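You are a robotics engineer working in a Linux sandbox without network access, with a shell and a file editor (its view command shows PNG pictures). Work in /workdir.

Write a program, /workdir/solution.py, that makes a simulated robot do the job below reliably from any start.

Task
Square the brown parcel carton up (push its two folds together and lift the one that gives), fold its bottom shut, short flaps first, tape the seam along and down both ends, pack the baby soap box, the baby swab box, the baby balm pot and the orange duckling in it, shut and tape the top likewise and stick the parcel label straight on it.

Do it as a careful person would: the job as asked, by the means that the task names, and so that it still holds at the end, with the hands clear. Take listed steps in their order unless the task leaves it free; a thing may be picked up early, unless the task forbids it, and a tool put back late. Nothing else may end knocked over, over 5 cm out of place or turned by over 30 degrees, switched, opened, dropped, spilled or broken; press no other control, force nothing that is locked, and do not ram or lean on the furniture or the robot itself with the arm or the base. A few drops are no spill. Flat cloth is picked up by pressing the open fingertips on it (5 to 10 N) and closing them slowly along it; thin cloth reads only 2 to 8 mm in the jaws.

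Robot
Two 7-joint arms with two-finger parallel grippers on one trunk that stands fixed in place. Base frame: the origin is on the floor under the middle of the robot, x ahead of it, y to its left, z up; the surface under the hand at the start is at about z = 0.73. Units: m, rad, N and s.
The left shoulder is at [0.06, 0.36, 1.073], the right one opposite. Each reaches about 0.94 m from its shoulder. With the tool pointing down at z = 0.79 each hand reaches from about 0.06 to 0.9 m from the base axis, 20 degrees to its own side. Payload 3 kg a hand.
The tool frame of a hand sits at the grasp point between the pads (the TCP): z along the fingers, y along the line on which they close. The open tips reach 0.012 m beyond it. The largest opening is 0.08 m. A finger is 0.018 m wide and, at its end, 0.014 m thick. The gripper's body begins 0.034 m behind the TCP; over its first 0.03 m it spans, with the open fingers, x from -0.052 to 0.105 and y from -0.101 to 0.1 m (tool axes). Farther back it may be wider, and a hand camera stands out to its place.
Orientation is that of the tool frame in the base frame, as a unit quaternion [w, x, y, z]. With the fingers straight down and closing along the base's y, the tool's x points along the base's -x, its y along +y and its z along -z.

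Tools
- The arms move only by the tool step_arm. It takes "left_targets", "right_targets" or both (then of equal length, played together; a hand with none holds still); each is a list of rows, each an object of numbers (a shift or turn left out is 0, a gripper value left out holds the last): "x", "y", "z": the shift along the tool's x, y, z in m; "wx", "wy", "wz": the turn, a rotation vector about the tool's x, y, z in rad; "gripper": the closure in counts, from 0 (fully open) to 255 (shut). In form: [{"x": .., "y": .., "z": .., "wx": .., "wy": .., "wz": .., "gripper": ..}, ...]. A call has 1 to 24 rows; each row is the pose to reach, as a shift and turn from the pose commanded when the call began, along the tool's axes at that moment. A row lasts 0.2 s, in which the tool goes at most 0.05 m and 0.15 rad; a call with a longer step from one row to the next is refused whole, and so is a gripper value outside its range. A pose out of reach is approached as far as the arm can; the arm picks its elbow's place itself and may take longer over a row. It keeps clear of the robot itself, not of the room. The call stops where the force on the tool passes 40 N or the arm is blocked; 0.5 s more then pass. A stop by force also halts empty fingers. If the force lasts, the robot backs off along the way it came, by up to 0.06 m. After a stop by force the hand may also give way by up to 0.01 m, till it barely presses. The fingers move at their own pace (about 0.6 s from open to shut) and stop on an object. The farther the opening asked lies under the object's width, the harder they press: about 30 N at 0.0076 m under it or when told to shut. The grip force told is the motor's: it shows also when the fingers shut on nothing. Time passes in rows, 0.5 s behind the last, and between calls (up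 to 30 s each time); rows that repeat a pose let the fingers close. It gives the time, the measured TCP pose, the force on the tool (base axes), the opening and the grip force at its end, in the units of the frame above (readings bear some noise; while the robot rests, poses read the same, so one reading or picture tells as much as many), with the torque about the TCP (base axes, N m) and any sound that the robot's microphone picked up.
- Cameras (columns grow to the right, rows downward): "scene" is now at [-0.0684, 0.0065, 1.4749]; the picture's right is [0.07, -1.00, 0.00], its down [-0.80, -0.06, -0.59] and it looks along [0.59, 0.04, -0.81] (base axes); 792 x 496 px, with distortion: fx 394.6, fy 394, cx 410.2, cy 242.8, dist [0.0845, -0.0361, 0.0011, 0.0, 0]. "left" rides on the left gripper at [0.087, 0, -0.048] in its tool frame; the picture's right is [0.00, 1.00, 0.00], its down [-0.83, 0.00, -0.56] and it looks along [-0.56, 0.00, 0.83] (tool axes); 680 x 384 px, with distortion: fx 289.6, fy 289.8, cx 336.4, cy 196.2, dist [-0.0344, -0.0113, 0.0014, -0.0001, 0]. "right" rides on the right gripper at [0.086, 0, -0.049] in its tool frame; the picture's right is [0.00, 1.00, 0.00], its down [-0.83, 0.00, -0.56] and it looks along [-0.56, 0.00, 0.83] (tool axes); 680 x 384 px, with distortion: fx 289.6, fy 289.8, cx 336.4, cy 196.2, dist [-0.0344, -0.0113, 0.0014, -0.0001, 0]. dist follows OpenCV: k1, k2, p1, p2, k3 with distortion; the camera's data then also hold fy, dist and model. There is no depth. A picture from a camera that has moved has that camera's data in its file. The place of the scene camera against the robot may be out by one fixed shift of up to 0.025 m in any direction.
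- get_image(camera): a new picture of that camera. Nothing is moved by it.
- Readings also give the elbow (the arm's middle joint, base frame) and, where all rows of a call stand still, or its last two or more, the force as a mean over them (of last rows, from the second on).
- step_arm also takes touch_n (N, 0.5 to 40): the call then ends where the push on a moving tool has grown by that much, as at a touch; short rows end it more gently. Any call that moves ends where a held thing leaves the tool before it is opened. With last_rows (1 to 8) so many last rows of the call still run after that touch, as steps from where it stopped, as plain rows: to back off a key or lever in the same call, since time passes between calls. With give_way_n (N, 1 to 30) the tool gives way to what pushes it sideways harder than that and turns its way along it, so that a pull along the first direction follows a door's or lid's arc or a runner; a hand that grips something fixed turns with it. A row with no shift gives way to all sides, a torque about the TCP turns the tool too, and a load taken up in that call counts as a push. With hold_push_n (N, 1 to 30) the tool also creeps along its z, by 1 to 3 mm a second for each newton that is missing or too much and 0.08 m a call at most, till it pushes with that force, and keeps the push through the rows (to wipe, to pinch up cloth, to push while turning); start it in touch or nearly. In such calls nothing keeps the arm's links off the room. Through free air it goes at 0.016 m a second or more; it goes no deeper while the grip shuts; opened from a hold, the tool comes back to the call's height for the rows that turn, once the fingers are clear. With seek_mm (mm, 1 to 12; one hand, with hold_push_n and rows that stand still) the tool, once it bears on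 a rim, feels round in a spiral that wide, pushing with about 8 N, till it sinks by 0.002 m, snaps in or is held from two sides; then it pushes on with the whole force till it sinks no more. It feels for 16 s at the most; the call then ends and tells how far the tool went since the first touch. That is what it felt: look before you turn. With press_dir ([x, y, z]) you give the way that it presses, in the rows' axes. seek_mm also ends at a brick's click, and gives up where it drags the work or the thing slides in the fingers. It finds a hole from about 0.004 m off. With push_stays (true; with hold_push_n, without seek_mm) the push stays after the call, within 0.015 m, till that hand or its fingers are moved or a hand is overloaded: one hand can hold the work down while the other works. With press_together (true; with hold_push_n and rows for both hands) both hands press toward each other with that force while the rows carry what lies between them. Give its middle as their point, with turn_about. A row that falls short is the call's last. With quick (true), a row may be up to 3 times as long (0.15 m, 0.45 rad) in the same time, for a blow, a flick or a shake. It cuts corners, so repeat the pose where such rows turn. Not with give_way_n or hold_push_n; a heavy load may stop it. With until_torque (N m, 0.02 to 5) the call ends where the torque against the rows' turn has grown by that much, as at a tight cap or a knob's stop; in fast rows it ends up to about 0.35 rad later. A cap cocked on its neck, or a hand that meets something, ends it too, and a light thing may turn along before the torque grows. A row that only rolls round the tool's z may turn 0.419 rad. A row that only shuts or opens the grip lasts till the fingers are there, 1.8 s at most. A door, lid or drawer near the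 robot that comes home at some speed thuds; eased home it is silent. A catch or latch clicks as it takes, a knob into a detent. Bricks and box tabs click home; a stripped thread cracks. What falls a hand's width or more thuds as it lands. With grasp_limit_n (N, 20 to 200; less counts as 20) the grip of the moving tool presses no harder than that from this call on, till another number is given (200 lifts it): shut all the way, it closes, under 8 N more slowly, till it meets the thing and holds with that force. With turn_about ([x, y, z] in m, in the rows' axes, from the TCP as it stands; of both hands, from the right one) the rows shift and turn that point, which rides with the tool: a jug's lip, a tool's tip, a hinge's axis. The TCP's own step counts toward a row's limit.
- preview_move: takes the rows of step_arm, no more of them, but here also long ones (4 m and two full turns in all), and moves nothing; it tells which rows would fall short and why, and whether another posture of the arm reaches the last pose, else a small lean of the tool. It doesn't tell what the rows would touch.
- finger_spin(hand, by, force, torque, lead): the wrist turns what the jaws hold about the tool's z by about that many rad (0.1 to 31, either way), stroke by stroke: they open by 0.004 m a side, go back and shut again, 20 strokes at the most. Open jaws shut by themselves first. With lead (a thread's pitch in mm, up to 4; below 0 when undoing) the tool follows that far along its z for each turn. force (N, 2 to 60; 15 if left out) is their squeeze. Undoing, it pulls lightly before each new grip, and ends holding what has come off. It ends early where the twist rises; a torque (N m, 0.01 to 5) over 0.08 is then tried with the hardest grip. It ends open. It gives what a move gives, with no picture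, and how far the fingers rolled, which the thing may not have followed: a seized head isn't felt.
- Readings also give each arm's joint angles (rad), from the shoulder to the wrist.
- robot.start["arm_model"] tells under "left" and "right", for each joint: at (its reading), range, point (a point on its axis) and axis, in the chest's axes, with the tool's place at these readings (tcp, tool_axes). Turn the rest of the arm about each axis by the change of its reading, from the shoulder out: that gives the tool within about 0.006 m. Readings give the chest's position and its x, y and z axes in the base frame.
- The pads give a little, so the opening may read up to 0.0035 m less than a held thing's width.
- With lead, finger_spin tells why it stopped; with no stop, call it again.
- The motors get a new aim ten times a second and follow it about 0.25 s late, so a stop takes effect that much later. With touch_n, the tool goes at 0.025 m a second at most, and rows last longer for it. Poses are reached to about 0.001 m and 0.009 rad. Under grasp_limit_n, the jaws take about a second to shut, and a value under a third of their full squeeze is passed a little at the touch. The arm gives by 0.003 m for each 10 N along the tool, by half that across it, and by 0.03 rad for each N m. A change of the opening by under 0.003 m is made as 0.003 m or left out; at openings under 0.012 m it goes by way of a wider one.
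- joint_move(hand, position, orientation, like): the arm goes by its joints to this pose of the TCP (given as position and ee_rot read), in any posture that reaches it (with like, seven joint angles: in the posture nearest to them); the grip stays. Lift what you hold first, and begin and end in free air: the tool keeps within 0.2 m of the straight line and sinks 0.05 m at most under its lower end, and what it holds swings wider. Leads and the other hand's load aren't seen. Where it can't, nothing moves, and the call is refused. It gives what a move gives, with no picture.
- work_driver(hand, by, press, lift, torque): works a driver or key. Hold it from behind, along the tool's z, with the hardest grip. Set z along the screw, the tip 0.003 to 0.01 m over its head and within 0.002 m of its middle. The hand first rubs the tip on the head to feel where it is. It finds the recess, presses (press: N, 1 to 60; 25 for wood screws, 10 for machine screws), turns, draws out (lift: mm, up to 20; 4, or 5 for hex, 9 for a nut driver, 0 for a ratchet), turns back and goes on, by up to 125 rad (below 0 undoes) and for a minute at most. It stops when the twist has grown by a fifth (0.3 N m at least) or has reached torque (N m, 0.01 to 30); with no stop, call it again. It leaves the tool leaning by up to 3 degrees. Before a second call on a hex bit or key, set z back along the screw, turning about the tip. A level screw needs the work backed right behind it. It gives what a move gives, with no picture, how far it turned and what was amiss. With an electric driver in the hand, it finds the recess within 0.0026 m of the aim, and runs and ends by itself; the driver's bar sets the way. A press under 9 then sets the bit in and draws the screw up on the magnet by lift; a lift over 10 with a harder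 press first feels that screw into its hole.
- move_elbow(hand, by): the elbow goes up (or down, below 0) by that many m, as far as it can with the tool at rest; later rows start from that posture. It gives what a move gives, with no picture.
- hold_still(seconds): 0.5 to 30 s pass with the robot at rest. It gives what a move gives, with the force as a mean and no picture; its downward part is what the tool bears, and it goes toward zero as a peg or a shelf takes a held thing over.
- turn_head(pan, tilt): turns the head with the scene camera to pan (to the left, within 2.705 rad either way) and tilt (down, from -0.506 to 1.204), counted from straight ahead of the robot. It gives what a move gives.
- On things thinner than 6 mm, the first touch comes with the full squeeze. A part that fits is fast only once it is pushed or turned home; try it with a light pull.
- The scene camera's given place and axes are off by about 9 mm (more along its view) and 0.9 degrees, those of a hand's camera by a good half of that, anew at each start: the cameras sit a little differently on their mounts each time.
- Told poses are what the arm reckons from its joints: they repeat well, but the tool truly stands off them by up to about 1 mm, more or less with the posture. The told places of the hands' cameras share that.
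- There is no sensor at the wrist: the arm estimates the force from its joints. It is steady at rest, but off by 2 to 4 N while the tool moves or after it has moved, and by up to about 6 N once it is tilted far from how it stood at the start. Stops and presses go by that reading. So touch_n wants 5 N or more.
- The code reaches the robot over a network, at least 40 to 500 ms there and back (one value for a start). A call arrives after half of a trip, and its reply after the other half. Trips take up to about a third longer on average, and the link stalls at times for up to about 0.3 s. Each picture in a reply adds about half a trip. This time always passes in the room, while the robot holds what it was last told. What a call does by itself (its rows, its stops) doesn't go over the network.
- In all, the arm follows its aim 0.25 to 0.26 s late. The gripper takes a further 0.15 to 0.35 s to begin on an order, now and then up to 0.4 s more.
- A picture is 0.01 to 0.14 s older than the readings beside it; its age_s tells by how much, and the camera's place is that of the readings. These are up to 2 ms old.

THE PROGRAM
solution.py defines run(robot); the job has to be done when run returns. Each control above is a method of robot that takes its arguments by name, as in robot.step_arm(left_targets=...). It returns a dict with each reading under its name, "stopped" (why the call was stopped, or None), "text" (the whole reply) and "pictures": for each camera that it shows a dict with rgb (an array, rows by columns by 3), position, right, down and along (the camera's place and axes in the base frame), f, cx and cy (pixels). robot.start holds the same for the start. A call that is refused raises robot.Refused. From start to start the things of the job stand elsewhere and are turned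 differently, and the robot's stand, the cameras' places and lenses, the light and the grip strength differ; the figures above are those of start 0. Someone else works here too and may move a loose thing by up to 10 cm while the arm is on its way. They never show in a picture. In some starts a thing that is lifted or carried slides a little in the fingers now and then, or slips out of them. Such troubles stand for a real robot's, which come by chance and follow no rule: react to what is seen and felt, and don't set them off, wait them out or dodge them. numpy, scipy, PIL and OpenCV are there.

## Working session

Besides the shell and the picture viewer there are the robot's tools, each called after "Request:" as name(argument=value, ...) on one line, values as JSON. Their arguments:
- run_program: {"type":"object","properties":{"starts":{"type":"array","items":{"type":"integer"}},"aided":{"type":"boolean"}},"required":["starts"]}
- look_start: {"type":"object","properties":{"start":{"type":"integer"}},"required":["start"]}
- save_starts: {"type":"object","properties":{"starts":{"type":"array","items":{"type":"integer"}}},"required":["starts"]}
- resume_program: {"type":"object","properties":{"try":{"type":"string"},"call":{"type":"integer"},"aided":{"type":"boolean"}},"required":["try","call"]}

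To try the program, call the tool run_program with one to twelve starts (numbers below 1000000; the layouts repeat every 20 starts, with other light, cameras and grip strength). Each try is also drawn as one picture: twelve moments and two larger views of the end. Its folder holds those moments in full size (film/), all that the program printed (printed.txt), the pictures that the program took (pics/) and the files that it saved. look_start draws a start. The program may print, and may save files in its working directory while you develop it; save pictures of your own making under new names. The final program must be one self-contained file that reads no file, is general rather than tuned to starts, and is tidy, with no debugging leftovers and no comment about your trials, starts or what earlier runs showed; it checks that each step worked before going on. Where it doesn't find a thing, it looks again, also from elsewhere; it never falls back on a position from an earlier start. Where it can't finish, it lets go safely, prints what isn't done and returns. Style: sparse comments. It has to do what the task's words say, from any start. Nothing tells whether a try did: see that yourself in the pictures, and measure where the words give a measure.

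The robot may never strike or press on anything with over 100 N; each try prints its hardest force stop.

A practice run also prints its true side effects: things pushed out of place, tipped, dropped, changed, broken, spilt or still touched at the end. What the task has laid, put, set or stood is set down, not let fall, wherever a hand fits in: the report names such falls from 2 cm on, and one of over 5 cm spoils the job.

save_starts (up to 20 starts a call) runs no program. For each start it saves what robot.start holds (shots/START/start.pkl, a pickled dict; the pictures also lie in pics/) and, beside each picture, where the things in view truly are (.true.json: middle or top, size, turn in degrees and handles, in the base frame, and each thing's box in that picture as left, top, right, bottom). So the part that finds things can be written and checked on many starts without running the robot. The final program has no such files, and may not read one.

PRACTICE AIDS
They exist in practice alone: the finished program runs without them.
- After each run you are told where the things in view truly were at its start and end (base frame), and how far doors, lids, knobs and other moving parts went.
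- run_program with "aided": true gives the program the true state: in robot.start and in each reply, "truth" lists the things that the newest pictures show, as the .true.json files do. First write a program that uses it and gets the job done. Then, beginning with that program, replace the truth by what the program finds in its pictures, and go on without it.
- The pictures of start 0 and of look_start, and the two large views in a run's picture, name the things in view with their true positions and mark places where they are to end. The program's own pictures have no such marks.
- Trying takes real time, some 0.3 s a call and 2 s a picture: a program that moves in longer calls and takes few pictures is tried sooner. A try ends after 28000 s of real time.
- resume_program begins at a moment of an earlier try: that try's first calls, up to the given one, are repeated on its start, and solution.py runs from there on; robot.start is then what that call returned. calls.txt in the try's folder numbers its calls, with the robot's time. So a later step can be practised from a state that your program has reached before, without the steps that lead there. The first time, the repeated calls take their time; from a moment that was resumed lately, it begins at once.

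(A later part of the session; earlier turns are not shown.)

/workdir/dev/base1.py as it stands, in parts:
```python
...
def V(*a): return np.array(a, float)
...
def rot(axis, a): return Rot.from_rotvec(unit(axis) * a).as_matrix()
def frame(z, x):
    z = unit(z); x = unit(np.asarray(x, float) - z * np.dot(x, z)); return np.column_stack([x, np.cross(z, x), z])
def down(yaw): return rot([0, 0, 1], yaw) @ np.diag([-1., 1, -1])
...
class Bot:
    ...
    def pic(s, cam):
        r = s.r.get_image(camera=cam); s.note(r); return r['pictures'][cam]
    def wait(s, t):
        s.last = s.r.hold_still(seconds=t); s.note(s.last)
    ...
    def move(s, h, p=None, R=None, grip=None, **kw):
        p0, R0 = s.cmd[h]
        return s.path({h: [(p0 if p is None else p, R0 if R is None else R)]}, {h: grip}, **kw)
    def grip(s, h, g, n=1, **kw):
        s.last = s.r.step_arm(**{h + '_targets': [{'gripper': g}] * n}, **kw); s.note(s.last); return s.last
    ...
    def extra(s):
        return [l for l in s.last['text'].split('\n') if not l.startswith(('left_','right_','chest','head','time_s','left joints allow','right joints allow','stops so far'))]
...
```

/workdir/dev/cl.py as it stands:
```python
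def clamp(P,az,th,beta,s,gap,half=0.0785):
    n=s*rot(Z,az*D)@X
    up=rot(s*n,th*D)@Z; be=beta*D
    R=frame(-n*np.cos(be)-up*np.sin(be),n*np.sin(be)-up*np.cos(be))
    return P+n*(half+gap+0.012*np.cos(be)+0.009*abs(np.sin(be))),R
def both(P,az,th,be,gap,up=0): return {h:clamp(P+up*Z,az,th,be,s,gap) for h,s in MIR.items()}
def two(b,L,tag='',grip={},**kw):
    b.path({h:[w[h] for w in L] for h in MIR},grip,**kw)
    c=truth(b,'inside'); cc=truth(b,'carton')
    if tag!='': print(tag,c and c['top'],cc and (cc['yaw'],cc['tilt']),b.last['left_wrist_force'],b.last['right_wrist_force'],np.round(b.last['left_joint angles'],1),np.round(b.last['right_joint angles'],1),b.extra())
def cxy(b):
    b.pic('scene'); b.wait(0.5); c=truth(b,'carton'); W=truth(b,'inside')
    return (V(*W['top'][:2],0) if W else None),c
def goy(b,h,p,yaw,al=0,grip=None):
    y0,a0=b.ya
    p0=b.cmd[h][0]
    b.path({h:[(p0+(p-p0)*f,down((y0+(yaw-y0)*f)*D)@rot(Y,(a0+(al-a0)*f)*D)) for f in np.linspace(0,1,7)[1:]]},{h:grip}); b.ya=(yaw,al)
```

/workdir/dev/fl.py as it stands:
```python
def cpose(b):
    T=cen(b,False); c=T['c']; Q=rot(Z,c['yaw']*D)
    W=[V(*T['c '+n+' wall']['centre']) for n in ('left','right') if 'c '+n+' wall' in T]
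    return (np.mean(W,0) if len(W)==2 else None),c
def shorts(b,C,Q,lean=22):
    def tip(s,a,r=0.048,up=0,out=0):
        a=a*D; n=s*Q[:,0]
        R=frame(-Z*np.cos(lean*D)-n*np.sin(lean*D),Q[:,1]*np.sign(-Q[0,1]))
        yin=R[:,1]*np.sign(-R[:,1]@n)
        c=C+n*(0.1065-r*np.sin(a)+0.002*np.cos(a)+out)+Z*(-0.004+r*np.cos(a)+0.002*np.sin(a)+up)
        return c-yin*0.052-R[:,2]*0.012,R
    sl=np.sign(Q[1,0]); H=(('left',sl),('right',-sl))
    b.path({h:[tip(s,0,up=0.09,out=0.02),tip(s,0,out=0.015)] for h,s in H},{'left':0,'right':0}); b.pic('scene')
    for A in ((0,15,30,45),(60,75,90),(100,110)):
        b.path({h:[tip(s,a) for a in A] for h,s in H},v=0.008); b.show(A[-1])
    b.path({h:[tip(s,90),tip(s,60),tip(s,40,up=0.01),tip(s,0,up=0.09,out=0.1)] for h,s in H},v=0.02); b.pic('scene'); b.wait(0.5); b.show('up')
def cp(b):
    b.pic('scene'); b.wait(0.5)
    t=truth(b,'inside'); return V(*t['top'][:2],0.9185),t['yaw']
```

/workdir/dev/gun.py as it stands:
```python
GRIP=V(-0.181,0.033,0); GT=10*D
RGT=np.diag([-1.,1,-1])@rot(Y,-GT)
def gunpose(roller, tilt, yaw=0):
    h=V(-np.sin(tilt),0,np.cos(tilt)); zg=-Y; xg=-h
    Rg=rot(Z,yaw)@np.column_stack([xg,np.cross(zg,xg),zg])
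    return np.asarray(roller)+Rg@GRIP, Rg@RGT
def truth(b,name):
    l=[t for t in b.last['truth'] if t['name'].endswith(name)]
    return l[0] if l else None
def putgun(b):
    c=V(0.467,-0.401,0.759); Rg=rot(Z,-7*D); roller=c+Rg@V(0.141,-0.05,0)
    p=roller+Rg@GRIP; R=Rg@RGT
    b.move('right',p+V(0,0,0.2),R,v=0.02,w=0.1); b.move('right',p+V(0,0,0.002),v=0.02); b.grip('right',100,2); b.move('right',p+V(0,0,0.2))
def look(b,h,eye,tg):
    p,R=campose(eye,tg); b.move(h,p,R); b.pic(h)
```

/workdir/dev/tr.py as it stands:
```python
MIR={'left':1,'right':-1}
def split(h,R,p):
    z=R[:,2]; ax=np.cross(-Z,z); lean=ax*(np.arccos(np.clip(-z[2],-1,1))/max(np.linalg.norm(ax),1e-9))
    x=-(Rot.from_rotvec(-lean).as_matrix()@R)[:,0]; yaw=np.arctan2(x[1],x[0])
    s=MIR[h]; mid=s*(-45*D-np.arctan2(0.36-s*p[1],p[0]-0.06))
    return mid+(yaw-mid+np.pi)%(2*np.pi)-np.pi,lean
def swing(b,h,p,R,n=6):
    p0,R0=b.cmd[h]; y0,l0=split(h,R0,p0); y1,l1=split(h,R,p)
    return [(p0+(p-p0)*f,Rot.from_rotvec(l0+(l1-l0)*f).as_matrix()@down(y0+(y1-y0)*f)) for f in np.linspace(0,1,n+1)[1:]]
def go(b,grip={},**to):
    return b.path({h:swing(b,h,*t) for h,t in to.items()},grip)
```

```bash
cd /workdir/dev; for f in kin.py handm.py vz.py lay.py mont.py m.sh crop.sh; do echo "#### $f"; cat $f; done; ls ../runs | tail -30
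```

```text
#### kin.py
import pickle,numpy as np
exec(open('/workdir/dev/base1.py').read().split('class Bot')[0])
S=pickle.load(open('/workdir/shots/19/start.pkl','rb')); M=S['arm_model']; CH=V(0,0,1.0729)
def skew(a): return np.array([[0,-a[2],a[1]],[a[2],0,-a[0]],[-a[1],a[0],0]])
class Arm:
    def __init__(s,h):
        m=M[h]; s.h=h; s.at=V(*m['at']); s.ax=[unit(a) for a in m['axis']]; s.pt=[V(*p)+CH for p in m['point']]
        s.lo,s.hi=np.array(m['range']).T; s.tcp=V(*m['tcp'])+CH; s.R=np.array(m['tool_axes']).T
        s.K=[skew(a) for a in s.ax]; s.K2=[k@k for k in s.K]
    def fk(s,q):
        R=np.eye(3); t=np.zeros(3); A=[];P=[]
        for i in range(7):
            A.append(R@s.ax[i]); P.append(R@s.pt[i]+t); d=q[i]-s.at[i]
            r=np.eye(3)+np.sin(d)*s.K[i]+(1-np.cos(d))*s.K2[i]
            t=t+R@(s.pt[i]-r@s.pt[i]); R=R@r
        return R@s.tcp+t,R@s.R,np.array(A),np.array(P)
    def ik(s,p,R,q=None,it=60,q0=None):
        q=s.at.copy() if q is None else q.copy()
        mid=V(0,0,0,2.0,0,1.2,-0.8)
        for k in range(it):
            t,r,A,P=s.fk(q)
            e=np.r_[p-t,Rot.from_matrix(R@r.T).as_rotvec()*0.3]
            J=np.r_[np.cross(A,t-P).T,A.T*0.3]
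            Ji=J.T@np.linalg.inv(J@J.T+1e-4*np.eye(6))
            g=-(q-mid)*V(0.3,0.1,1,0,0.15,0,0)*0.1
            g+=0.5*(np.maximum(0,s.lo+0.35-q)-np.maximum(0,q-s.hi+0.35))
            dq=Ji@e+(np.eye(7)-Ji@J)@g*(k<it-8)
            dq*=min(1,0.3/np.abs(dq).max()); q=np.clip(q+dq,s.lo,s.hi)
        t,r,A,P=s.fk(q)
        err=np.linalg.norm(p-t)+0.1*np.linalg.norm(Rot.from_matrix(R@r.T).as_rotvec())
        return q,err,min((q-s.lo).min(),(s.hi-q).min()),P
ARM={h:Arm(h) for h in('left','right')}
def chk(h,poses,pr=True,tag=''):
    a=ARM[h]; q=a.at; out=[]
    p0,R0,_,_=a.fk(q)
    for p,R in poses:
        rv=Rot.from_matrix(R0.T@R).as_rotvec(); n=int(np.linalg.norm(rv)/0.5)+1
        for i in range(1,n+1):
            q,e,m,P=a.ik(p0+(p-p0)*i/n,R0@Rot.from_rotvec(rv*i/n).as_matrix(),q,40 if i==n else 12)
        p0,R0=p,R; out.append((e,m,q,P))
        if pr: print(tag,h[0],p.round(3),'err %.3f marg %.2f'%(e,m),q.round(2),'elb',P[3].round(2),'wr',P[4].round(2))
    return out
if __name__=='__main__':
    print(ARM['left'].fk(V(2.217,1.023,-0.935,2.297,-0.529,0.056,1.998))[3])
    print(ARM['left'].fk(V(1.742,0.763,-0.672,2.22,-0.733,0.12,1.97))[3])
    chk('left',[(V(0.38,-0.112,0.747),down(0)@rot(Y,-33*D))])
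    chk('left',[(V(0.38,-0.112,0.747),down(-60*D)@rot(Y,-5*D))])
    chk('right',[(V(0.38,-0.112,0.747),down(0)@rot(Y,-33*D))])
#### handm.py
import numpy as np, itertools
exec(open('/workdir/dev/base1.py').read().split('class Bot')[0])
def seg(a,b,n=8): return [np.array(a)+(np.array(b)-np.array(a))*t for t in np.linspace(0,1,n)]
def hand(open_=0.032):
    P=[]
    prof=[(0.0,0.034),(0.093,0.034),(0.099,0.042),(0.101,0.055),(0.098,0.08),(0.093,0.103),(0.09,0.15),(0.044,0.16)]
    for sy in (1,-1):
        for sx in (1,-1):
            for a,b in zip(prof,prof[1:]):
                P+=seg((sx*0.018,sy*a[0],a[1]),(sx*0.018,sy*b[0],b[1]),4)
        P+=seg((-0.052,sy*0.016,0.048),(-0.052,sy*0.016,0.085),5)
        cam=[(0.03,0.1),(0.068,0.068),(0.095,0.055),(0.105,0.072),(0.085,0.087)]
        for a,b in zip(cam,cam[1:]): P+=seg((a[0],sy*0.013,a[1]),(b[0],sy*0.013,b[1]),4)
        for sx in (1,-1): P+=seg((sx*0.009,sy*(open_+0.014),-0.012),(sx*0.01,sy*(open_+0.026),0.034),3)
    for t in np.arange(12)*np.pi/6: P+=seg((0.044*np.cos(t),0.044*np.sin(t),0.115),(0.044*np.cos(t),0.044*np.sin(t),0.25),10)
    P=np.array(P); P[:,2]*=-1; return P
H=hand()
def ori(psi,al,ph): return rot(Z,psi*D)@down(90*D)@rot(X,ph*D)@rot(Y,al*D)
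def room(R,z,thl=0,ths=0):
    W=H@R.T; h=W[:,2]+z; m=h<0.919; W=W[m]; h=h[m]
    lu=0.105+np.maximum(h-0.84,0)*np.tan(ths*D); lv=0.0745+np.maximum(h-0.8435,0)*np.tan(thl*D)
    body=H[m][:,2]<-0.0335
    return (-lu-W[:,0]).max(),(lu-W[:,0]).min(),(-lv-W[:,1]).max(),(lv-W[:,1]).min(),h[body&(np.abs(H[m][:,1])>0.06)].min()
if __name__=='__main__':
    import cv2
    print(ori(0,10,0).round(2))
    ims=[]
    for z in (0.785,0.8):
      row=[]
      for thl,ths in ((0,0),(10,0),(20,0),(20,20),(35,0)):
        im=np.full((150*2,210*2,3),255,np.uint8); best={}
        for psi in range(-60,61,5):
          for al in range(-10,41,5):
            for ph in range(-45,46,5):
                a,b,c,d,lo=room(ori(psi,al,ph),z,thl,ths)
                if a<b and c<d:
                    col=(0,int(200-abs(ph)*4),int(abs(ph)*5))
                    cv2.rectangle(im,(int(210+a*2000),int(150-c*2000)),(int(210+b*2000),int(150-d*2000)),col,1)
        cv2.rectangle(im,(0,0),(419,299),(0,0,0)); cv2.line(im,(210,0),(210,300),(200,200,200)); cv2.line(im,(0,150),(420,150),(200,200,200))
        cv2.putText(im,f'{z} {thl} {ths}',(5,20),0,0.6,(0,0,0)); row.append(im)
      ims.append(np.hstack(row))
    cv2.imwrite('/tmp/a.png',np.vstack(ims))
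#### vz.py
import json,cv2,numpy as np
def load(path):
    j=json.load(open(path[:-4]+'.json')); j={k:(np.array(v) if isinstance(v,list) else v) for k,v in j.items()}
    j['rgb']=cv2.imread(path)[:,:,::-1].copy(); return j
def project(pic,P):
    d=np.asarray(P,float)-pic['position']
    z=d@pic['along']; x=d@pic['right']/z; y=d@pic['down']/z
    k1,k2,p1,p2,k3=pic['dist']; r2=x*x+y*y; g=1+r2*(k1+r2*(k2+r2*k3))
    u=(x*g+2*p1*x*y+p2*(r2+2*x*x))*pic['f']+pic['cx']; v=(y*g+p1*(r2+2*y*y)+2*p2*x*y)*pic['fy']+pic['cy']
    bad=(z<0.01)|(r2>2.6)
    return np.stack([np.where(bad,-1e4,u),np.where(bad,-1e4,v)],-1)
def ray(pic,uv):
    K=np.array([[pic['f'],0,pic['cx']],[0,pic['fy'],pic['cy']],[0,0,1]])
    n=cv2.undistortPointsIter(np.array(uv,float).reshape(-1,1,2),K,np.array(pic['dist'],float),None,None,(3,30,1e-9)).reshape(-1,2)
    return n[:,:1]*pic['right']+n[:,1:]*pic['down']+pic['along']
def onz(pic,uv,z):
    r=ray(pic,uv); return pic['position']+r*((z-pic['position'][2])/r[:,2:])
def ortho(pic,o,eu,ev,nu,nv,res):
    u,v=np.meshgrid(np.arange(nu)*res,np.arange(nv)*res)
    P=np.array(o)+u[...,None]*np.array(eu)+v[...,None]*np.array(ev)
    m=project(pic,P).astype(np.float32)
    return cv2.remap(pic['rgb'],m[...,0],m[...,1],cv2.INTER_CUBIC)
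def grid(im,step,col=(255,255,255)):
    o=im.copy()
    for x in range(0,im.shape[1],step): cv2.line(o,(x,0),(x,im.shape[0]),col,1)
    for y in range(0,im.shape[0],step): cv2.line(o,(0,y),(im.shape[1],y),col,1)
    return cv2.addWeighted(im,0.75,o,0.25,0)
def save(p,im): cv2.imwrite(p,im[:,:,::-1])
#### lay.py
import json,glob,cv2,numpy as np,pickle
S=330
def px(p): return (int(200-(p[1]+0.05)*S*0.95+20),int(250-(p[0]-0.22)*S*0.95))
G=np.full((4*260,5*440,3),255,np.uint8)
for s in range(20):
    T={}
    for f in glob.glob(f'shots/{s}/pics/*.true.json'):
        d=json.load(open(f))
        for t in (d if isinstance(d,list) else d['things']): T[t['name']]=t
    im=np.full((260,440,3),255,np.uint8)
    for x in np.arange(0.3,1.0,0.1): cv2.line(im,px((x,0.7)),px((x,-0.8)),(230,230,230))
    for y in np.arange(-0.7,0.7,0.1): cv2.line(im,px((0.2,y)),px((1,y)),(230,230,230) if abs(y)>0.01 else (150,150,150))
    def rect(c,yaw,x0,x1,y0,y1,col):
        a=np.radians(yaw);u=np.array([np.cos(a),np.sin(a)]);v=np.array([-u[1],u[0]])
        cv2.polylines(im,[np.array([px(np.array(c[:2])+u*i+v*j) for i,j in((x0,y0),(x1,y0),(x1,y1),(x0,y1))])],True,col,1)
    row=[]
    for n,t in T.items():
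        if n=='brown parcel carton': rect(t['centre'],t['yaw'],-0.105,0.255,-0.13,0.13,(0,80,160)); row.append(('c',t['centre'][:2],t['yaw']))
        elif 'centre' in t and 'size' in t:
            rect(t['centre'],t['yaw'],-t['size'][0]/2,t['size'][0]/2,-t['size'][1]/2,t['size'][1]/2,(200,0,0) if 'gun' in n else (0,0,0))
            if n in('blue tape gun','gift board','label feeder'): row.append((n[:6],t['centre'][:2],t['yaw']))
    cv2.putText(im,str(s),(5,20),0,0.7,(0,0,255),2)
    cv2.rectangle(im,(0,0),(439,259),(0,0,0))
    G[s//5*260:s//5*260+260,s%5*440:s%5*440+440]=im
    print(s,sorted(row),[n for n in T if 'leaf' in n and print(T[n])])
cv2.imwrite('/tmp/a.png',G)
#### mont.py
import sys,cv2,numpy as np
# mont.py out cols scale [rot] files...
out=sys.argv[1]; cols=int(sys.argv[2]); sc=float(sys.argv[3]); fs=sys.argv[4:]
ims=[]
for f in fs:
    r=f.endswith(':r'); f=f[:-2] if r else f
    im=cv2.imread(f)
    if r: im=im[::-1,::-1].copy()
    im=cv2.resize(im,None,fx=sc,fy=sc,interpolation=cv2.INTER_CUBIC if sc>1 else cv2.INTER_AREA)
    cv2.putText(im,f.split('/')[-1][:-4],(4,14),0,0.5,(0,255,255),1)
    ims.append(im)
H=max(i.shape[0] for i in ims);W=max(i.shape[1] for i in ims)
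rows=(len(ims)+cols-1)//cols
G=np.zeros((rows*H,cols*W,3),np.uint8)
for k,i in enumerate(ims): G[k//cols*H:k//cols*H+i.shape[0],k%cols*W:k%cols*W+i.shape[1]]=i
cv2.imwrite(out,G)
#### m.sh
#!/bin/bash
# m.sh cols scale [first last]: montage of latest run's pictures
R=$(ls -d /workdir/runs/* | tail -1)
F=$(ls $R/pics/*.png | grep -v '/000_' | sed -n "${3:-1},${4:-99}p" | sed -e 's/\(left\|right\).png/\1.png:r/')
python3 /workdir/dev/mont.py /tmp/a.png $1 $2 $F
#### crop.sh
#!/bin/bash
# crop.sh x0 y0 x1 y1 scale [pattern]: last picture of the latest run
python3 - "$@" <<'PY'
import cv2,glob,sys
a=sys.argv[1:]; R=sorted(glob.glob('/workdir/runs/*'))[-1]
f=sorted(glob.glob(R+'/pics/*%s*.png'%(a[5] if len(a)>5 else 'scene')))[-1]
x0,y0,x1,y1=map(int,a[:4]); cv2.imwrite('/tmp/a.png',cv2.resize(cv2.imread(f)[y0:y1,x0:x1],None,fx=float(a[4]),fy=float(a[4]),interpolation=cv2.INTER_CUBIC))
PY
027_start19
028_start19
029_start19
030_start19
031_start19
032_start19
033_start19
034_start19
035_start19
036_start19
037_start19
038_start19
039_start19
040_start19
041_start19
042_start19
043_start19
044_start19
045_start19
046_start19
047_start19
048_start19
049_start19
050_start19
051_start19
052_start19
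053_start19
054_start19
055_start19
056_start19
```

View /workdir/start0/pics/000_scene.png

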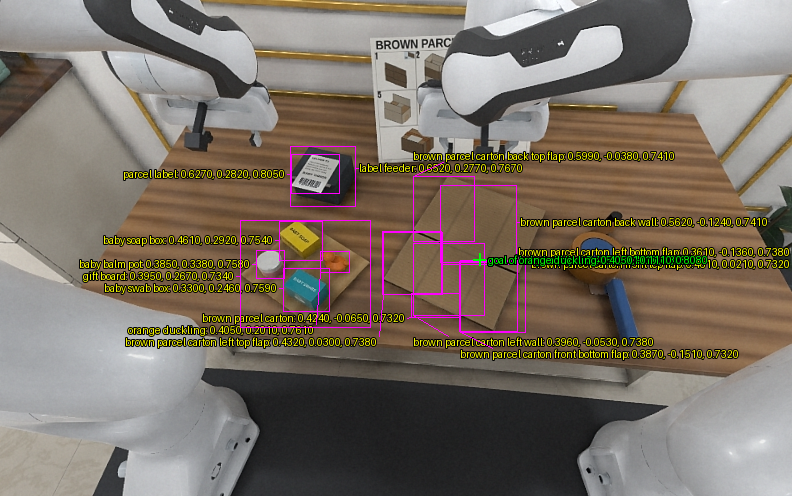

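```bash
cd /workdir; python3 dev/lay.py
```

```text
0 [('c', [0.424, -0.065], -23.0), ('gift b', [0.395, 0.267], 149.0), ('label ', [0.652, 0.277], -103.0)] []
1 [('blue t', [0.422, -0.579], -1.0), ('c', [0.42, -0.332], -24.0), ('gift b', [0.408, 0.042], -135.0), ('label ', [0.642, 0.081], -96.0)] []
2 [('c', [0.546, -0.271], 28.0), ('gift b', [0.571, 0.189], -59.0), ('label ', [0.836, 0.048], -84.0)] []
3 [('c', [0.449, -0.151], 6.0), ('label ', [0.639, 0.19], -104.0)] []
4 [('blue t', [0.539, -0.478], 0.0), ('c', [0.494, -0.246], 9.0), ('gift b', [0.503, 0.221], 179.0), ('label ', [0.723, 0.197], -92.0)] []
5 [('c', [0.363, -0.131], 0.0), ('gift b', [0.409, 0.203], -122.0), ('label ', [0.638, 0.182], -76.0)] []
6 [('c', [0.532, -0.016], -10.0), ('gift b', [0.503, 0.303], -142.0)] []
7 [('blue t', [0.497, -0.474], 18.0), ('c', [0.432, -0.179], 21.0), ('gift b', [0.441, 0.174], -51.0)] []
8 [('blue t', [0.504, -0.521], -26.0), ('c', [0.467, -0.281], -15.0), ('gift b', [0.444, 0.132], 68.0)] []
{'name': 'parcel leaflet', 'centre': [0.85, -0.068, 0.863], 'size': [0.42, 0.193, 0.265], 'yaw': -81.0, 'tilt': 0, 'foot_top_z': [0.73, 0.995], 'box': [-55, 185, 254, 489]}
9 [('c', [0.401, -0.064], -32.0), ('gift b', [0.398, 0.237], -80.0), ('label ', [0.615, 0.233], -87.0)] []
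10 [('c', [0.549, -0.197], 11.0), ('gift b', [0.554, 0.087], -156.0), ('label ', [0.76, 0.091], -88.0)] []
{'name': 'parcel leaflet', 'centre': [0.825, -0.217, 0.863], 'size': [0.42, 0.193, 0.265], 'yaw': -107.0, 'tilt': 0, 'foot_top_z': [0.73, 0.995], 'box': [-57, 209, 257, 493]}
11 [('blue t', [0.461, -0.536], -3.0), ('gift b', [0.416, 0.177], -120.0), ('label ', [0.649, 0.164], -110.0)] []
12 [('blue t', [0.47, -0.471], 16.0), ('c', [0.473, -0.128], 40.0), ('gift b', [0.432, 0.267], -157.0), ('label ', [0.734, 0.146], -100.0)] []
13 [('label ', [0.613, 0.149], -108.0)] []
14 [('c', [0.563, -0.013], 9.0), ('gift b', [0.506, 0.275], 46.0)] []
15 [('blue t', [0.565, -0.462], -15.0), ('c', [0.494, -0.199], -15.0), ('gift b', [0.501, 0.105], -61.0), ('label ', [0.771, 0.171], -65.0)] []
{'name': 'parcel leaflet', 'centre': [0.852, -0.209, 0.863], 'size': [0.42, 0.193, 0.265], 'yaw': -93.0, 'tilt': 0, 'foot_top_z': [0.73, 0.995], 'box': [-2, 182, 200, 427]}
16 [('c', [0.476, -0.196], -10.0)] []
{'name': 'parcel leaflet', 'centre': [0.903, -0.002, 0.863], 'size': [0.42, 0.193, 0.265], 'yaw': -99.0, 'tilt': 0, 'foot_top_z': [0.73, 0.995], 'box': [-3, 232, 222, 534]}
17 [('blue t', [0.578, -0.358], 3.0), ('c', [0.496, -0.028], -39.0), ('gift b', [0.451, 0.25], -85.0), ('label ', [0.736, 0.338], -54.0)] []
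18 [('blue t', [0.455, -0.414], -7.0), ('c', [0.43, -0.16], -18.0), ('gift b', [0.433, 0.155], 101.0), ('label ', [0.654, 0.266], -118.0)] []
19 [('blue t', [0.467, -0.401], -7.0), ('c', [0.496, -0.112], 0.0), ('gift b', [0.457, 0.307], -79.0)] []
```

View /tmp/a.png

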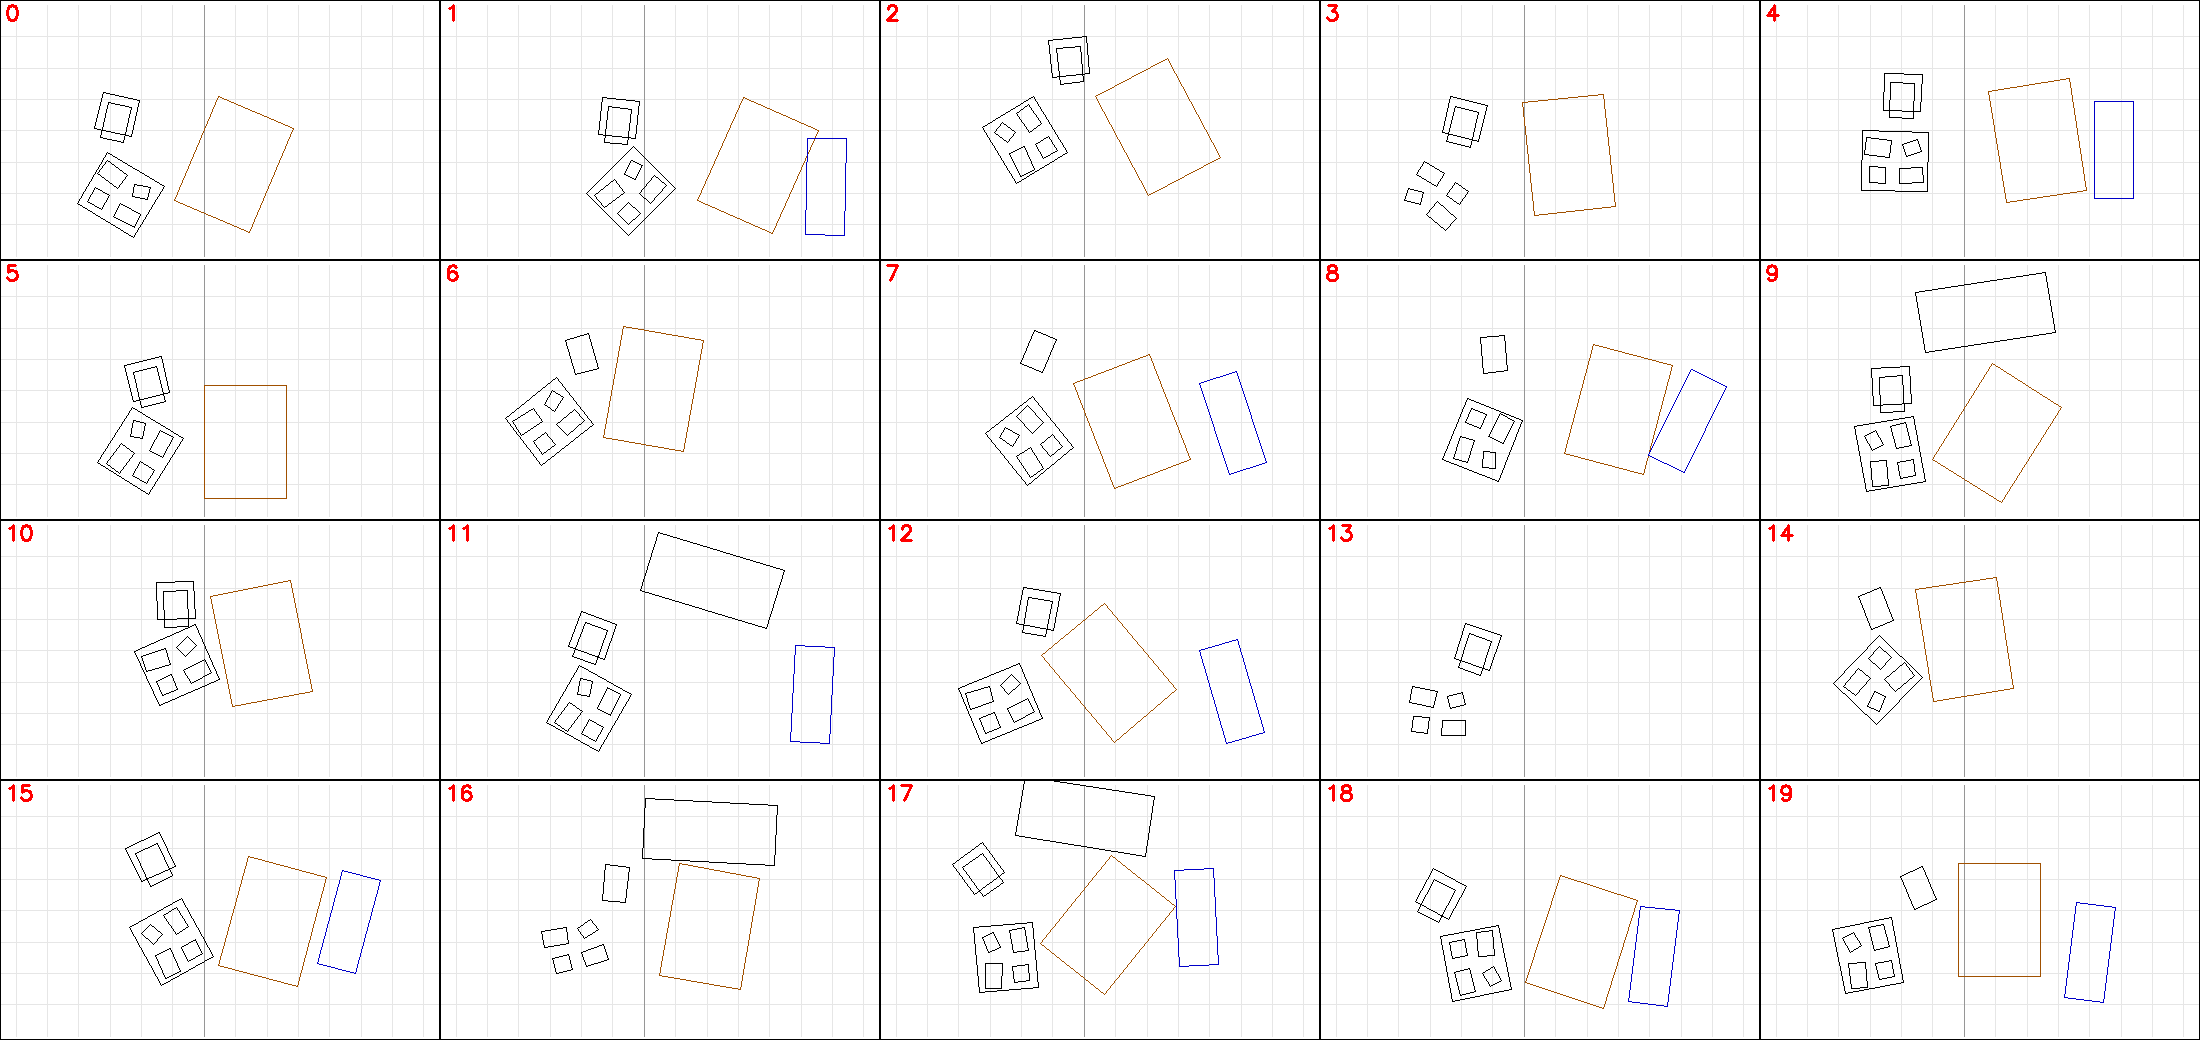

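```bash
cd /workdir; tail -5 runs/056_start19/calls.txt; tail -8 runs/056_start19/printed.txt | cut -c1-400; ls runs/056_start19 runs/056_start19/pics | head -60
cat > dev/e35.py <<'EOF'
def run(robot):
    b = Bot(robot); C=V(0.474,-0.122,0.9185); az=36; Q=rot(Z,az*D); u=Q[:,0]
    def LR(g): 
        z=u*np.cos(g*D)-Z*np.sin(g*D); return frame(z,np.cross(Z,u))
    def L(x,z,g=45): return C+Q@V(x,0.03,z),LR(g)
    def view():
        b.pic('right'); b.pic('scene'); b.wait(0.5); t=truth(b,'label'); print(b.last['left_wrist_force'],t and ((V(*t['centre'])-C)@Q,t['yaw'],t['tilt'],t['size']),b.extra())
    go(b,left=L(-0.02,0.11),right=(C+Q@V(0.0,-0.2,0.07),frame(Q@V(0,np.cos(40*D),-np.sin(40*D)),-Z))); view()
    for x,z in ((-0.005,0.09),(-0.005,0.08),(-0.012,0.07),(-0.025,0.05),(-0.035,0.035),(-0.04,0.024)):
        b.move('left',*L(x,z),v=0.005); view()
EOF
cd dev; cat base1.py sq.py fl.py gun.py tr.py cl.py e35.py > ../solution.py
```

```text
212 367.5 s step_arm
213 372.6 s step_arm
214 372.9 s get_image
215 373.4 s get_image
216 374.8 s hold_still
{'name': 'parcel label', 'centre': [0.673, 0.147, 0.805], 'size': [0.076, 0.114, 0.0], 'yaw': -67.0, 'tilt': 0, 'foot_top_z': [0.804, 0.806]}
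0.007 27.2 [1.065, 0.709, -0.691, 2.049, -1.438, 0.241, 0.824]
0.01 [13.0, 2.0, 9.4] [] {'name': 'parcel label', 'centre': [0.671, 0.147, 0.813], 'size': [0.076, 0.114, 0.0], 'yaw': -67.0, 'tilt': 0, 'foot_top_z': [0.805, 0.821]}
0.03 [-1.3, -2.2, -2.3] [] {'name': 'parcel label', 'centre': [0.651, 0.139, 0.819], 'size': [0.076, 0.114, 0.0], 'yaw': -67.0, 'tilt': 2, 'foot_top_z': [0.805, 0.834]}
0.06 [0.5, -1.0, -2.8] [] {'name': 'parcel label', 'centre': [0.63, 0.129, 0.83], 'size': [0.076, 0.114, 0.0], 'yaw': -67.0, 'tilt': 26, 'foot_top_z': [0.805, 0.856]}
0.09 [0.0, -1.5, -2.0] [] {'name': 'parcel label', 'centre': [0.606, 0.119, 0.841], 'size': [0.076, 0.114, 0.0], 'yaw': -67.0, 'tilt': 39, 'foot_top_z': [0.805, 0.877]}
0.12 [-0.3, -3.8, -1.8] [] {'name': 'parcel label', 'centre': [0.578, 0.106, 0.853], 'size': [0.076, 0.114, 0.0], 'yaw': -67.0, 'tilt': 55, 'foot_top_z': [0.808, 0.898]}
{'name': 'parcel label', 'centre': [0.573, 0.209, 1.014], 'size': [0.076, 0.114, 0.0], 'yaw': -67.0, 'tilt': 55, 'foot_top_z': [0.969, 1.06]}
runs/056_start19:
calls.txt
film
film.png
pics
printed.txt
solution.py

runs/056_start19/pics:
237_scene.json
237_scene.png
240_left.json
240_left.png
243_left.json
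243_left.png
245_left.json
245_left.png
246_scene.json
246_scene.png
248_left.json
248_left.png
250_left.json
250_left.png
252_left.json
252_left.png
254_left.json
254_left.png
256_left.json
256_left.png
258_left.json
258_left.png
262_right.json
262_right.png
263_scene.json
263_scene.png
```

Request:
resume_program(try="056_start19", call=216, aided=true)

```text
start 19: the program ran to its end; ended at 402 s after 28 calls; force stops 0; side effects: pc label is still touched; picture: runs/057_start19/film.png
truly, at the start (base frame, m): brown parcel carton middle [0.496, -0.112, 0.732], turned 0.0 degrees; baby soap box middle [0.394, 0.339, 0.754], turned 5.0 degrees; brown parcel carton inside top [0.496, -0.162, 0.808], turned 0.0 degrees; baby swab box middle [0.516, 0.272, 0.759], turned 15.0 degrees; baby balm pot middle [0.411, 0.252, 0.758], turned -79.0 degrees; orange duckling middle [0.5, 0.359, 0.761], turned -149.0 degrees; parcel label middle [0.673, 0.147, 0.805], turned -67.0 degrees; brown parcel carton left bottom flap middle [0.466, -0.202, 0.738], turned to 0.0 degrees (shut 90.0, open 0.0); brown parcel carton left wall middle [0.465, -0.112, 0.738], turned to 2.0 degrees (shut 90.0, open 0.0); brown parcel carton front bottom flap middle [0.496, -0.206, 0.732], turned to 0.0 degrees (shut 90.0, open 0.0); brown parcel carton back bottom flap middle [0.646, -0.206, 0.741], turned to 0.0 degrees (shut 90.0, open 0.0); brown parcel carton back wall middle [0.645, -0.112, 0.741], turned to 178.0 degrees (shut 90.0, open 0.0); brown parcel carton left top flap middle [0.465, -0.022, 0.738], turned to 0.0 degrees (shut 90.0, open 0.0); gift board middle [0.457, 0.307, 0.734], turned -79.0 degrees; brown parcel carton front top flap middle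 [0.495, -0.018, 0.732], turned to 0.0 degrees (shut 90.0, open 0.0); blue tape gun middle [0.467, -0.401, 0.759], turned -7.0 degrees
truly, at the end (base frame, m): brown parcel carton middle [0.429, -0.06, 0.861], turned -144.0 degrees; baby soap box middle [0.394, 0.339, 0.754], turned 5.0 degrees; brown parcel carton inside top [0.474, -0.122, 0.911], turned -144.0 degrees; baby swab box middle [0.516, 0.272, 0.759], turned 15.0 degrees; baby balm pot middle [0.411, 0.252, 0.758], turned -79.0 degrees; orange duckling middle [0.5, 0.359, 0.761], turned -149.0 degrees; parcel label middle [0.458, -0.098, 0.936], turned -54.0 degrees; brown parcel carton front bottom flap middle [0.451, -0.091, 0.917], turned to 90.2 degrees (shut 90.0, open 0.0); brown parcel carton right bottom flap middle [0.417, -0.166, 0.913], turned to 89.9 degrees (shut 90.0, open 0.0); brown parcel carton back bottom flap middle [0.492, -0.157, 0.917], turned to 90.2 degrees (shut 90.0, open 0.0); brown parcel carton right wall middle [0.386, -0.187, 0.861], turned to 87.7 degrees (shut 90.0, open 0.0); brown parcel carton left bottom flap middle [0.526, -0.082, 0.913], turned to 89.9 degrees (shut 90.0, open 0.0); brown parcel carton back wall middle [0.515, -0.188, 0.861], turned to 92.3 degrees (shut 90.0, open 0.0); brown parcel carton left wall middle [0.558, -0.061, 0.861], turned to 87.7 degrees (shut 90.0, open 0.0); brown parcel carton front top flap middle [0.429, -0.061, 0.768], turned to 0.6 degrees (shut 90.0, open 0.0); brown parcel carton right top flap middle [0.386, -0.187, 0.772], turned to 0.8 degrees (shut 90.0, open 0.0)
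truly, parts that move: brown parcel carton left bottom flap turns from 90 (shut) to 0 (open) degrees: 0 at the start, 0 to 89.9 on the way, 89.9 at the end; brown parcel carton left wall turns from 90 (shut) to 0 (open) degrees: 2 at the start, 2 to 87.7 on the way, 87.7 at the end; brown parcel carton front bottom flap turns from 90 (shut) to 0 (open) degrees: 0 at the start, 0 to 90.2 on the way, 90.2 at the end; brown parcel carton back bottom flap turns from 90 (shut) to 0 (open) degrees: 0 at the start, 0 to 90.2 on the way, 90.2 at the end; brown parcel carton back wall turns from 90 (shut) to 0 (open) degrees: 178 at the start, 92.3 to 178 on the way, 92.3 at the end; brown parcel carton left top flap turns from 90 (shut) to 0 (open) degrees: 0 at the start, -1.3 to 0 on the way, -1.3 at the end; brown parcel carton front top flap turns from 90 (shut) to 0 (open) degrees: 0 at the start, 0 to 0.6 on the way, 0.6 at the end; brown parcel carton right bottom flap turns from 90 (shut) to 0 (open) degrees: 89.9 at the start, 89.9 to 89.9 on the way, 89.9 at the end
[-0.8, -1.3, -0.7] (array([0.0042, 0.0279, 0.0755]), -54.0, 56, [0.076, 0.114, 0.0]) []
[-0.1, -2.2, -0.6] (array([0.0192, 0.0281, 0.0555]), -54.0, 55, [0.076, 0.114, 0.0]) []
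[0.0, -1.7, -0.5] (array([0.0192, 0.0281, 0.0455]), -54.0, 55, [0.076, 0.114, 0.0]) []
[0.3, -4.6, -2.5] (array([0.0178, 0.0279, 0.0405]), -54.0, 46, [0.076, 0.114, 0.0]) []
[0.8, -0.8, -2.2] (array([0.012 , 0.0284, 0.0305]), -54.0, 32, [0.076, 0.114, 0.0]) []
[0.2, -1.7, -3.3] (array([0.0042, 0.0279, 0.0235]), -54.0, 23, [0.076, 0.114, 0.0]) []
[0.6, -1.8, -1.6] (array([0.0012, 0.0288, 0.0175]), -54.0, 9, [0.076, 0.114, 0.0]) []
```

```bash
cd /workdir; R=runs/057_start19; python3 dev/mont.py /tmp/a.png 2 1 $(ls $R/pics/*right.png | sed -n '2p;4p;5p;7p' | sed 's/png/png:r/')
```

```text
(no output)
```

View /tmp/a.png

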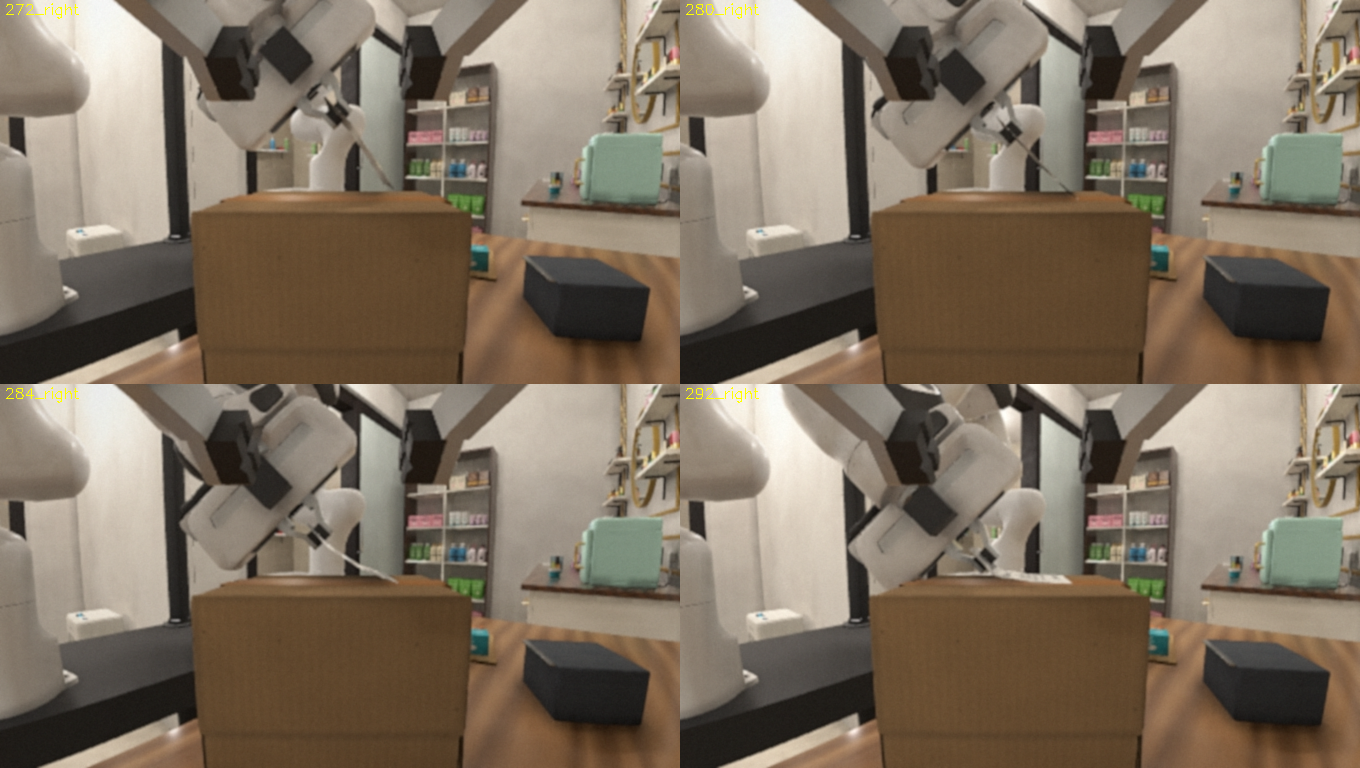

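```bash
cd /workdir; cat > dev/e36.py <<'EOF'
def run(robot):
    b = Bot(robot); C=V(0.474,-0.122,0.9185); az=36; Q=rot(Z,az*D); u=Q[:,0]
    def LR(g): 
        z=u*np.cos(g*D)-Z*np.sin(g*D); return frame(z,np.cross(Z,u))
    def L(x,z,g=45): return C+Q@V(x,0.03,z),LR(g)
    def view(tag=''):
        b.pic('right'); b.pic('scene'); b.wait(0.5); t=truth(b,'label'); print(tag,b.last['left_wrist_force'],b.last['right_wrist_force'],t and ((V(*t['centre'])-C)@Q,t['yaw'],t['tilt'],t['foot_top_z']),b.extra())
    b.move('left',*L(-0.04,0.022,55),v=0.005)
    RR=Q@down(90*D)@rot(X,0)
    RR=Q@rot(Y,12*D)@down(90*D)
    def P(x,y,z): return C+Q@V(x,y,z+0.0135),RR
    go(b,{'right':255},right=P(0.05,-0.1,0.1)); b.move('right',*P(0.05,0.028,0.03)); b.move('right',*P(0.05,0.028,-0.004),v=0.005); view('press')
    b.grip('left',200,2); view('open')
    for x,z in ((-0.046,0.024),(-0.055,0.026),(-0.07,0.03),(-0.09,0.05),(-0.12,0.1)):
        b.move('left',*L(x,z,55),v=0.004); view(x)
    go(b,left=(C+Q@V(0.0,0.22,0.12),frame(Q@V(0,-np.cos(50*D),-np.sin(50*D)),-Z))); b.pic('left')
    for x in (0.02,-0.01,-0.045):
        b.move('right',*P(x,0.028,-0.003),v=0.01); view(x); b.pic('left')
    b.move('right',*P(-0.045,0.028,0.1)); b.pic('left'); go(b,right=P(0,-0.3,0.1)); view(); b.pic('left')
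EOF
cd dev; cat base1.py sq.py fl.py gun.py tr.py cl.py e36.py > ../solution.py
```

```text
(no output)
```

Request:
resume_program(try="057_start19", call=244, aided=true)

```text
start 19: the program ran to its end; ended at 460 s after 55 calls; force stops 1, the hardest at 41 N; side effects: none; picture: runs/058_start19/film.png
truly, at the start (base frame, m): brown parcel carton middle [0.496, -0.112, 0.732], turned 0.0 degrees; baby soap box middle [0.394, 0.339, 0.754], turned 5.0 degrees; brown parcel carton inside top [0.496, -0.162, 0.808], turned 0.0 degrees; baby swab box middle [0.516, 0.272, 0.759], turned 15.0 degrees; baby balm pot middle [0.411, 0.252, 0.758], turned -79.0 degrees; orange duckling middle [0.5, 0.359, 0.761], turned -149.0 degrees; parcel label middle [0.673, 0.147, 0.805], turned -67.0 degrees; brown parcel carton left bottom flap middle [0.466, -0.202, 0.738], turned to 0.0 degrees (shut 90.0, open 0.0); brown parcel carton left wall middle [0.465, -0.112, 0.738], turned to 2.0 degrees (shut 90.0, open 0.0); brown parcel carton front bottom flap middle [0.496, -0.206, 0.732], turned to 0.0 degrees (shut 90.0, open 0.0); brown parcel carton back bottom flap middle [0.646, -0.206, 0.741], turned to 0.0 degrees (shut 90.0, open 0.0); brown parcel carton back wall middle [0.645, -0.112, 0.741], turned to 178.0 degrees (shut 90.0, open 0.0); brown parcel carton left top flap middle [0.465, -0.022, 0.738], turned to 0.0 degrees (shut 90.0, open 0.0); gift board middle [0.457, 0.307, 0.734], turned -79.0 degrees; brown parcel carton front top flap middle [0.495, -0.018, 0.732], turned to 0.0 degrees (shut 90.0, open 0.0); blue tape gun middle [0.467, -0.401, 0.759], turned -7.0 degrees
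truly, at the end (base frame, m): brown parcel carton middle [0.403, -0.061, 0.861], turned -139.0 degrees; baby soap box middle [0.394, 0.339, 0.754], turned 5.0 degrees; brown parcel carton inside top [0.453, -0.118, 0.911], turned -139.0 degrees; baby swab box middle [0.516, 0.272, 0.759], turned 15.0 degrees; baby balm pot middle [0.411, 0.252, 0.758], turned -79.0 degrees; orange duckling middle [0.5, 0.359, 0.761], turned -149.0 degrees; parcel label middle [0.431, -0.1, 0.919], turned -49.0 degrees; brown parcel carton right bottom flap middle [0.4, -0.167, 0.913], turned to 89.9 degrees (shut 90.0, open 0.0); brown parcel carton front bottom flap middle [0.428, -0.089, 0.917], turned to 90.2 degrees (shut 90.0, open 0.0); brown parcel carton back bottom flap middle [0.474, -0.151, 0.917], turned to 90.2 degrees (shut 90.0, open 0.0); brown parcel carton right wall middle [0.371, -0.191, 0.861], turned to 87.7 degrees (shut 90.0, open 0.0); brown parcel carton back wall middle [0.5, -0.18, 0.861], turned to 92.3 degrees (shut 90.0, open 0.0); brown parcel carton left wall middle [0.532, -0.05, 0.861], turned to 87.7 degrees (shut 90.0, open 0.0); brown parcel carton right top flap middle [0.371, -0.19, 0.772], turned to 0.8 degrees (shut 90.0, open 0.0); brown parcel carton front top flap middle [0.403, -0.061, 0.768], turned to 0.5 degrees (shut 90.0, open 0.0); brown parcel carton back top flap middle [0.499, -0.18, 0.768], turned to 0.3 degrees (shut 90.0, open 0.0)
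truly, parts that move: brown parcel carton left bottom flap turns from 90 (shut) to 0 (open) degrees: 0 at the start, 0 to 89.9 on the way, 89.9 at the end; brown parcel carton left wall turns from 90 (shut) to 0 (open) degrees: 2 at the start, 2 to 87.7 on the way, 87.7 at the end; brown parcel carton front bottom flap turns from 90 (shut) to 0 (open) degrees: 0 at the start, 0 to 90.2 on the way, 90.2 at the end; brown parcel carton back bottom flap turns from 90 (shut) to 0 (open) degrees: 0 at the start, 0 to 90.2 on the way, 90.2 at the end; brown parcel carton back wall turns from 90 (shut) to 0 (open) degrees: 178 at the start, 92.3 to 178 on the way, 92.3 at the end; brown parcel carton left top flap turns from 90 (shut) to 0 (open) degrees: 0 at the start, -1.3 to 0 on the way, -1.2 at the end; brown parcel carton front top flap turns from 90 (shut) to 0 (open) degrees: 0 at the start, 0 to 9.2 on the way, 0.5 at the end; brown parcel carton right bottom flap turns from 90 (shut) to 0 (open) degrees: 89.9 at the start, 89.9 to 89.9 on the way, 89.9 at the end
  stop: stopped in row 4 (right hand): the force on the tool passed its limit 
press [-18.0, 17.7, 1.3] [18.1, -20.2, 15.1] (array([-0.0002,  0.0422,  0.0155]), -52.0, 0, [0.918, 0.949]) []
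open [-18.2, 18.5, 4.7] [20.9, -19.0, 13.0] (array([-0.0052,  0.0421,  0.0145]), -51.0, 0, [0.918, 0.948]) []
-0.046 [-11.8, 23.1, 1.3] [15.8, -21.7, 15.3] (array([-0.0074,  0.0425,  0.0155]), -50.0, 0, [0.919, 0.948]) []
-0.055 [-4.6, 25.9, -0.2] [9.3, -24.1, 12.3] (array([-0.0127,  0.0438,  0.0145]), -50.0, 0, [0.919, 0.948]) []
-0.07 [-3.5, 20.6, -4.0] [4.6, -25.1, 10.7] (array([-0.0191,  0.0435,  0.0105]), -49.0, 0, [0.919, 0.94]) []
  !short left 0.008 [1.464, 0.356, -0.326, 1.936, -0.59, 1.056, 0.576] []
-0.09 [-0.1, -1.4, -0.8] [0.4, -5.4, 8.5] (array([-0.0199,  0.0491,  0.0015]), -49.0, 1, [0.919, 0.921]) []
-0.12 [0.3, -1.5, -1.1] [0.2, -5.2, 8.5] (array([-0.0199,  0.0491,  0.0015]), -49.0, 1, [0.919, 0.921]) []
  !short left 0.188 [1.82, 0.176, -0.688, 2.065, -0.497, 0.99, 0.489] ["left hand out of reach, approached as far as the arm can: row 3 (row 3: the arm would meet the robot's body; short by 0.019 m and 0.07 rad)"]
  !short right 0.032 [0.288, 0.232, 0.309, 2.126, -0.101, 0.993, -1.536] ['right hand out of reach, approached as far as the arm can: row 1 (row 1: the arm would meet the other arm; short by 0.007 m and 0.0 rad)']
0.02 [-1.3, -3.5, -2.6] [0.3, -4.1, 8.4] (array([-0.0199,  0.0491,  0.0015]), -49.0, 1, [0.919, 0.921]) []
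  !short right 0.062 [0.288, 0.232, 0.309, 2.126, -0.101, 0.993, -1.536] ['right hand out of reach, approached as far as the arm can: row 1 (row 1: the arm would meet the other arm; short by 0.009 m and 0.0 rad)']
-0.01 [-1.2, -3.5, -2.6] [0.3, -4.1, 8.5] (array([-0.0199,  0.0491,  0.0015]), -49.0, 1, [0.919, 0.921]) []
  !short right 0.097 [0.288, 0.232, 0.309, 2.126, -0.101, 0.993, -1.536] ['right hand out of reach, approached as far as the arm can: row 1 (row 1: the arm would meet the other arm; short by 0.01 m and 0.0 rad)']
-0.045 [-1.2, -3.4, -2.5] [0.2, -4.0, 8.4] (array([-0.0199,  0.0491,  0.0015]), -49.0, 1, [0.919, 0.921]) []
  !short right 0.139 [0.288, 0.232, 0.309, 2.126, -0.101, 0.993, -1.536] ['right hand out of reach, approached as far as the arm can: row 1 (row 1: the arm would meet the other arm; short by 0.035 m and 0.0 rad)']
 [-0.6, -3.2, -2.4] [0.6, -0.9, 0.0] (array([-0.0219,  0.0431,  0.0005]), -49.0, 0, [0.919, 0.919]) []
```

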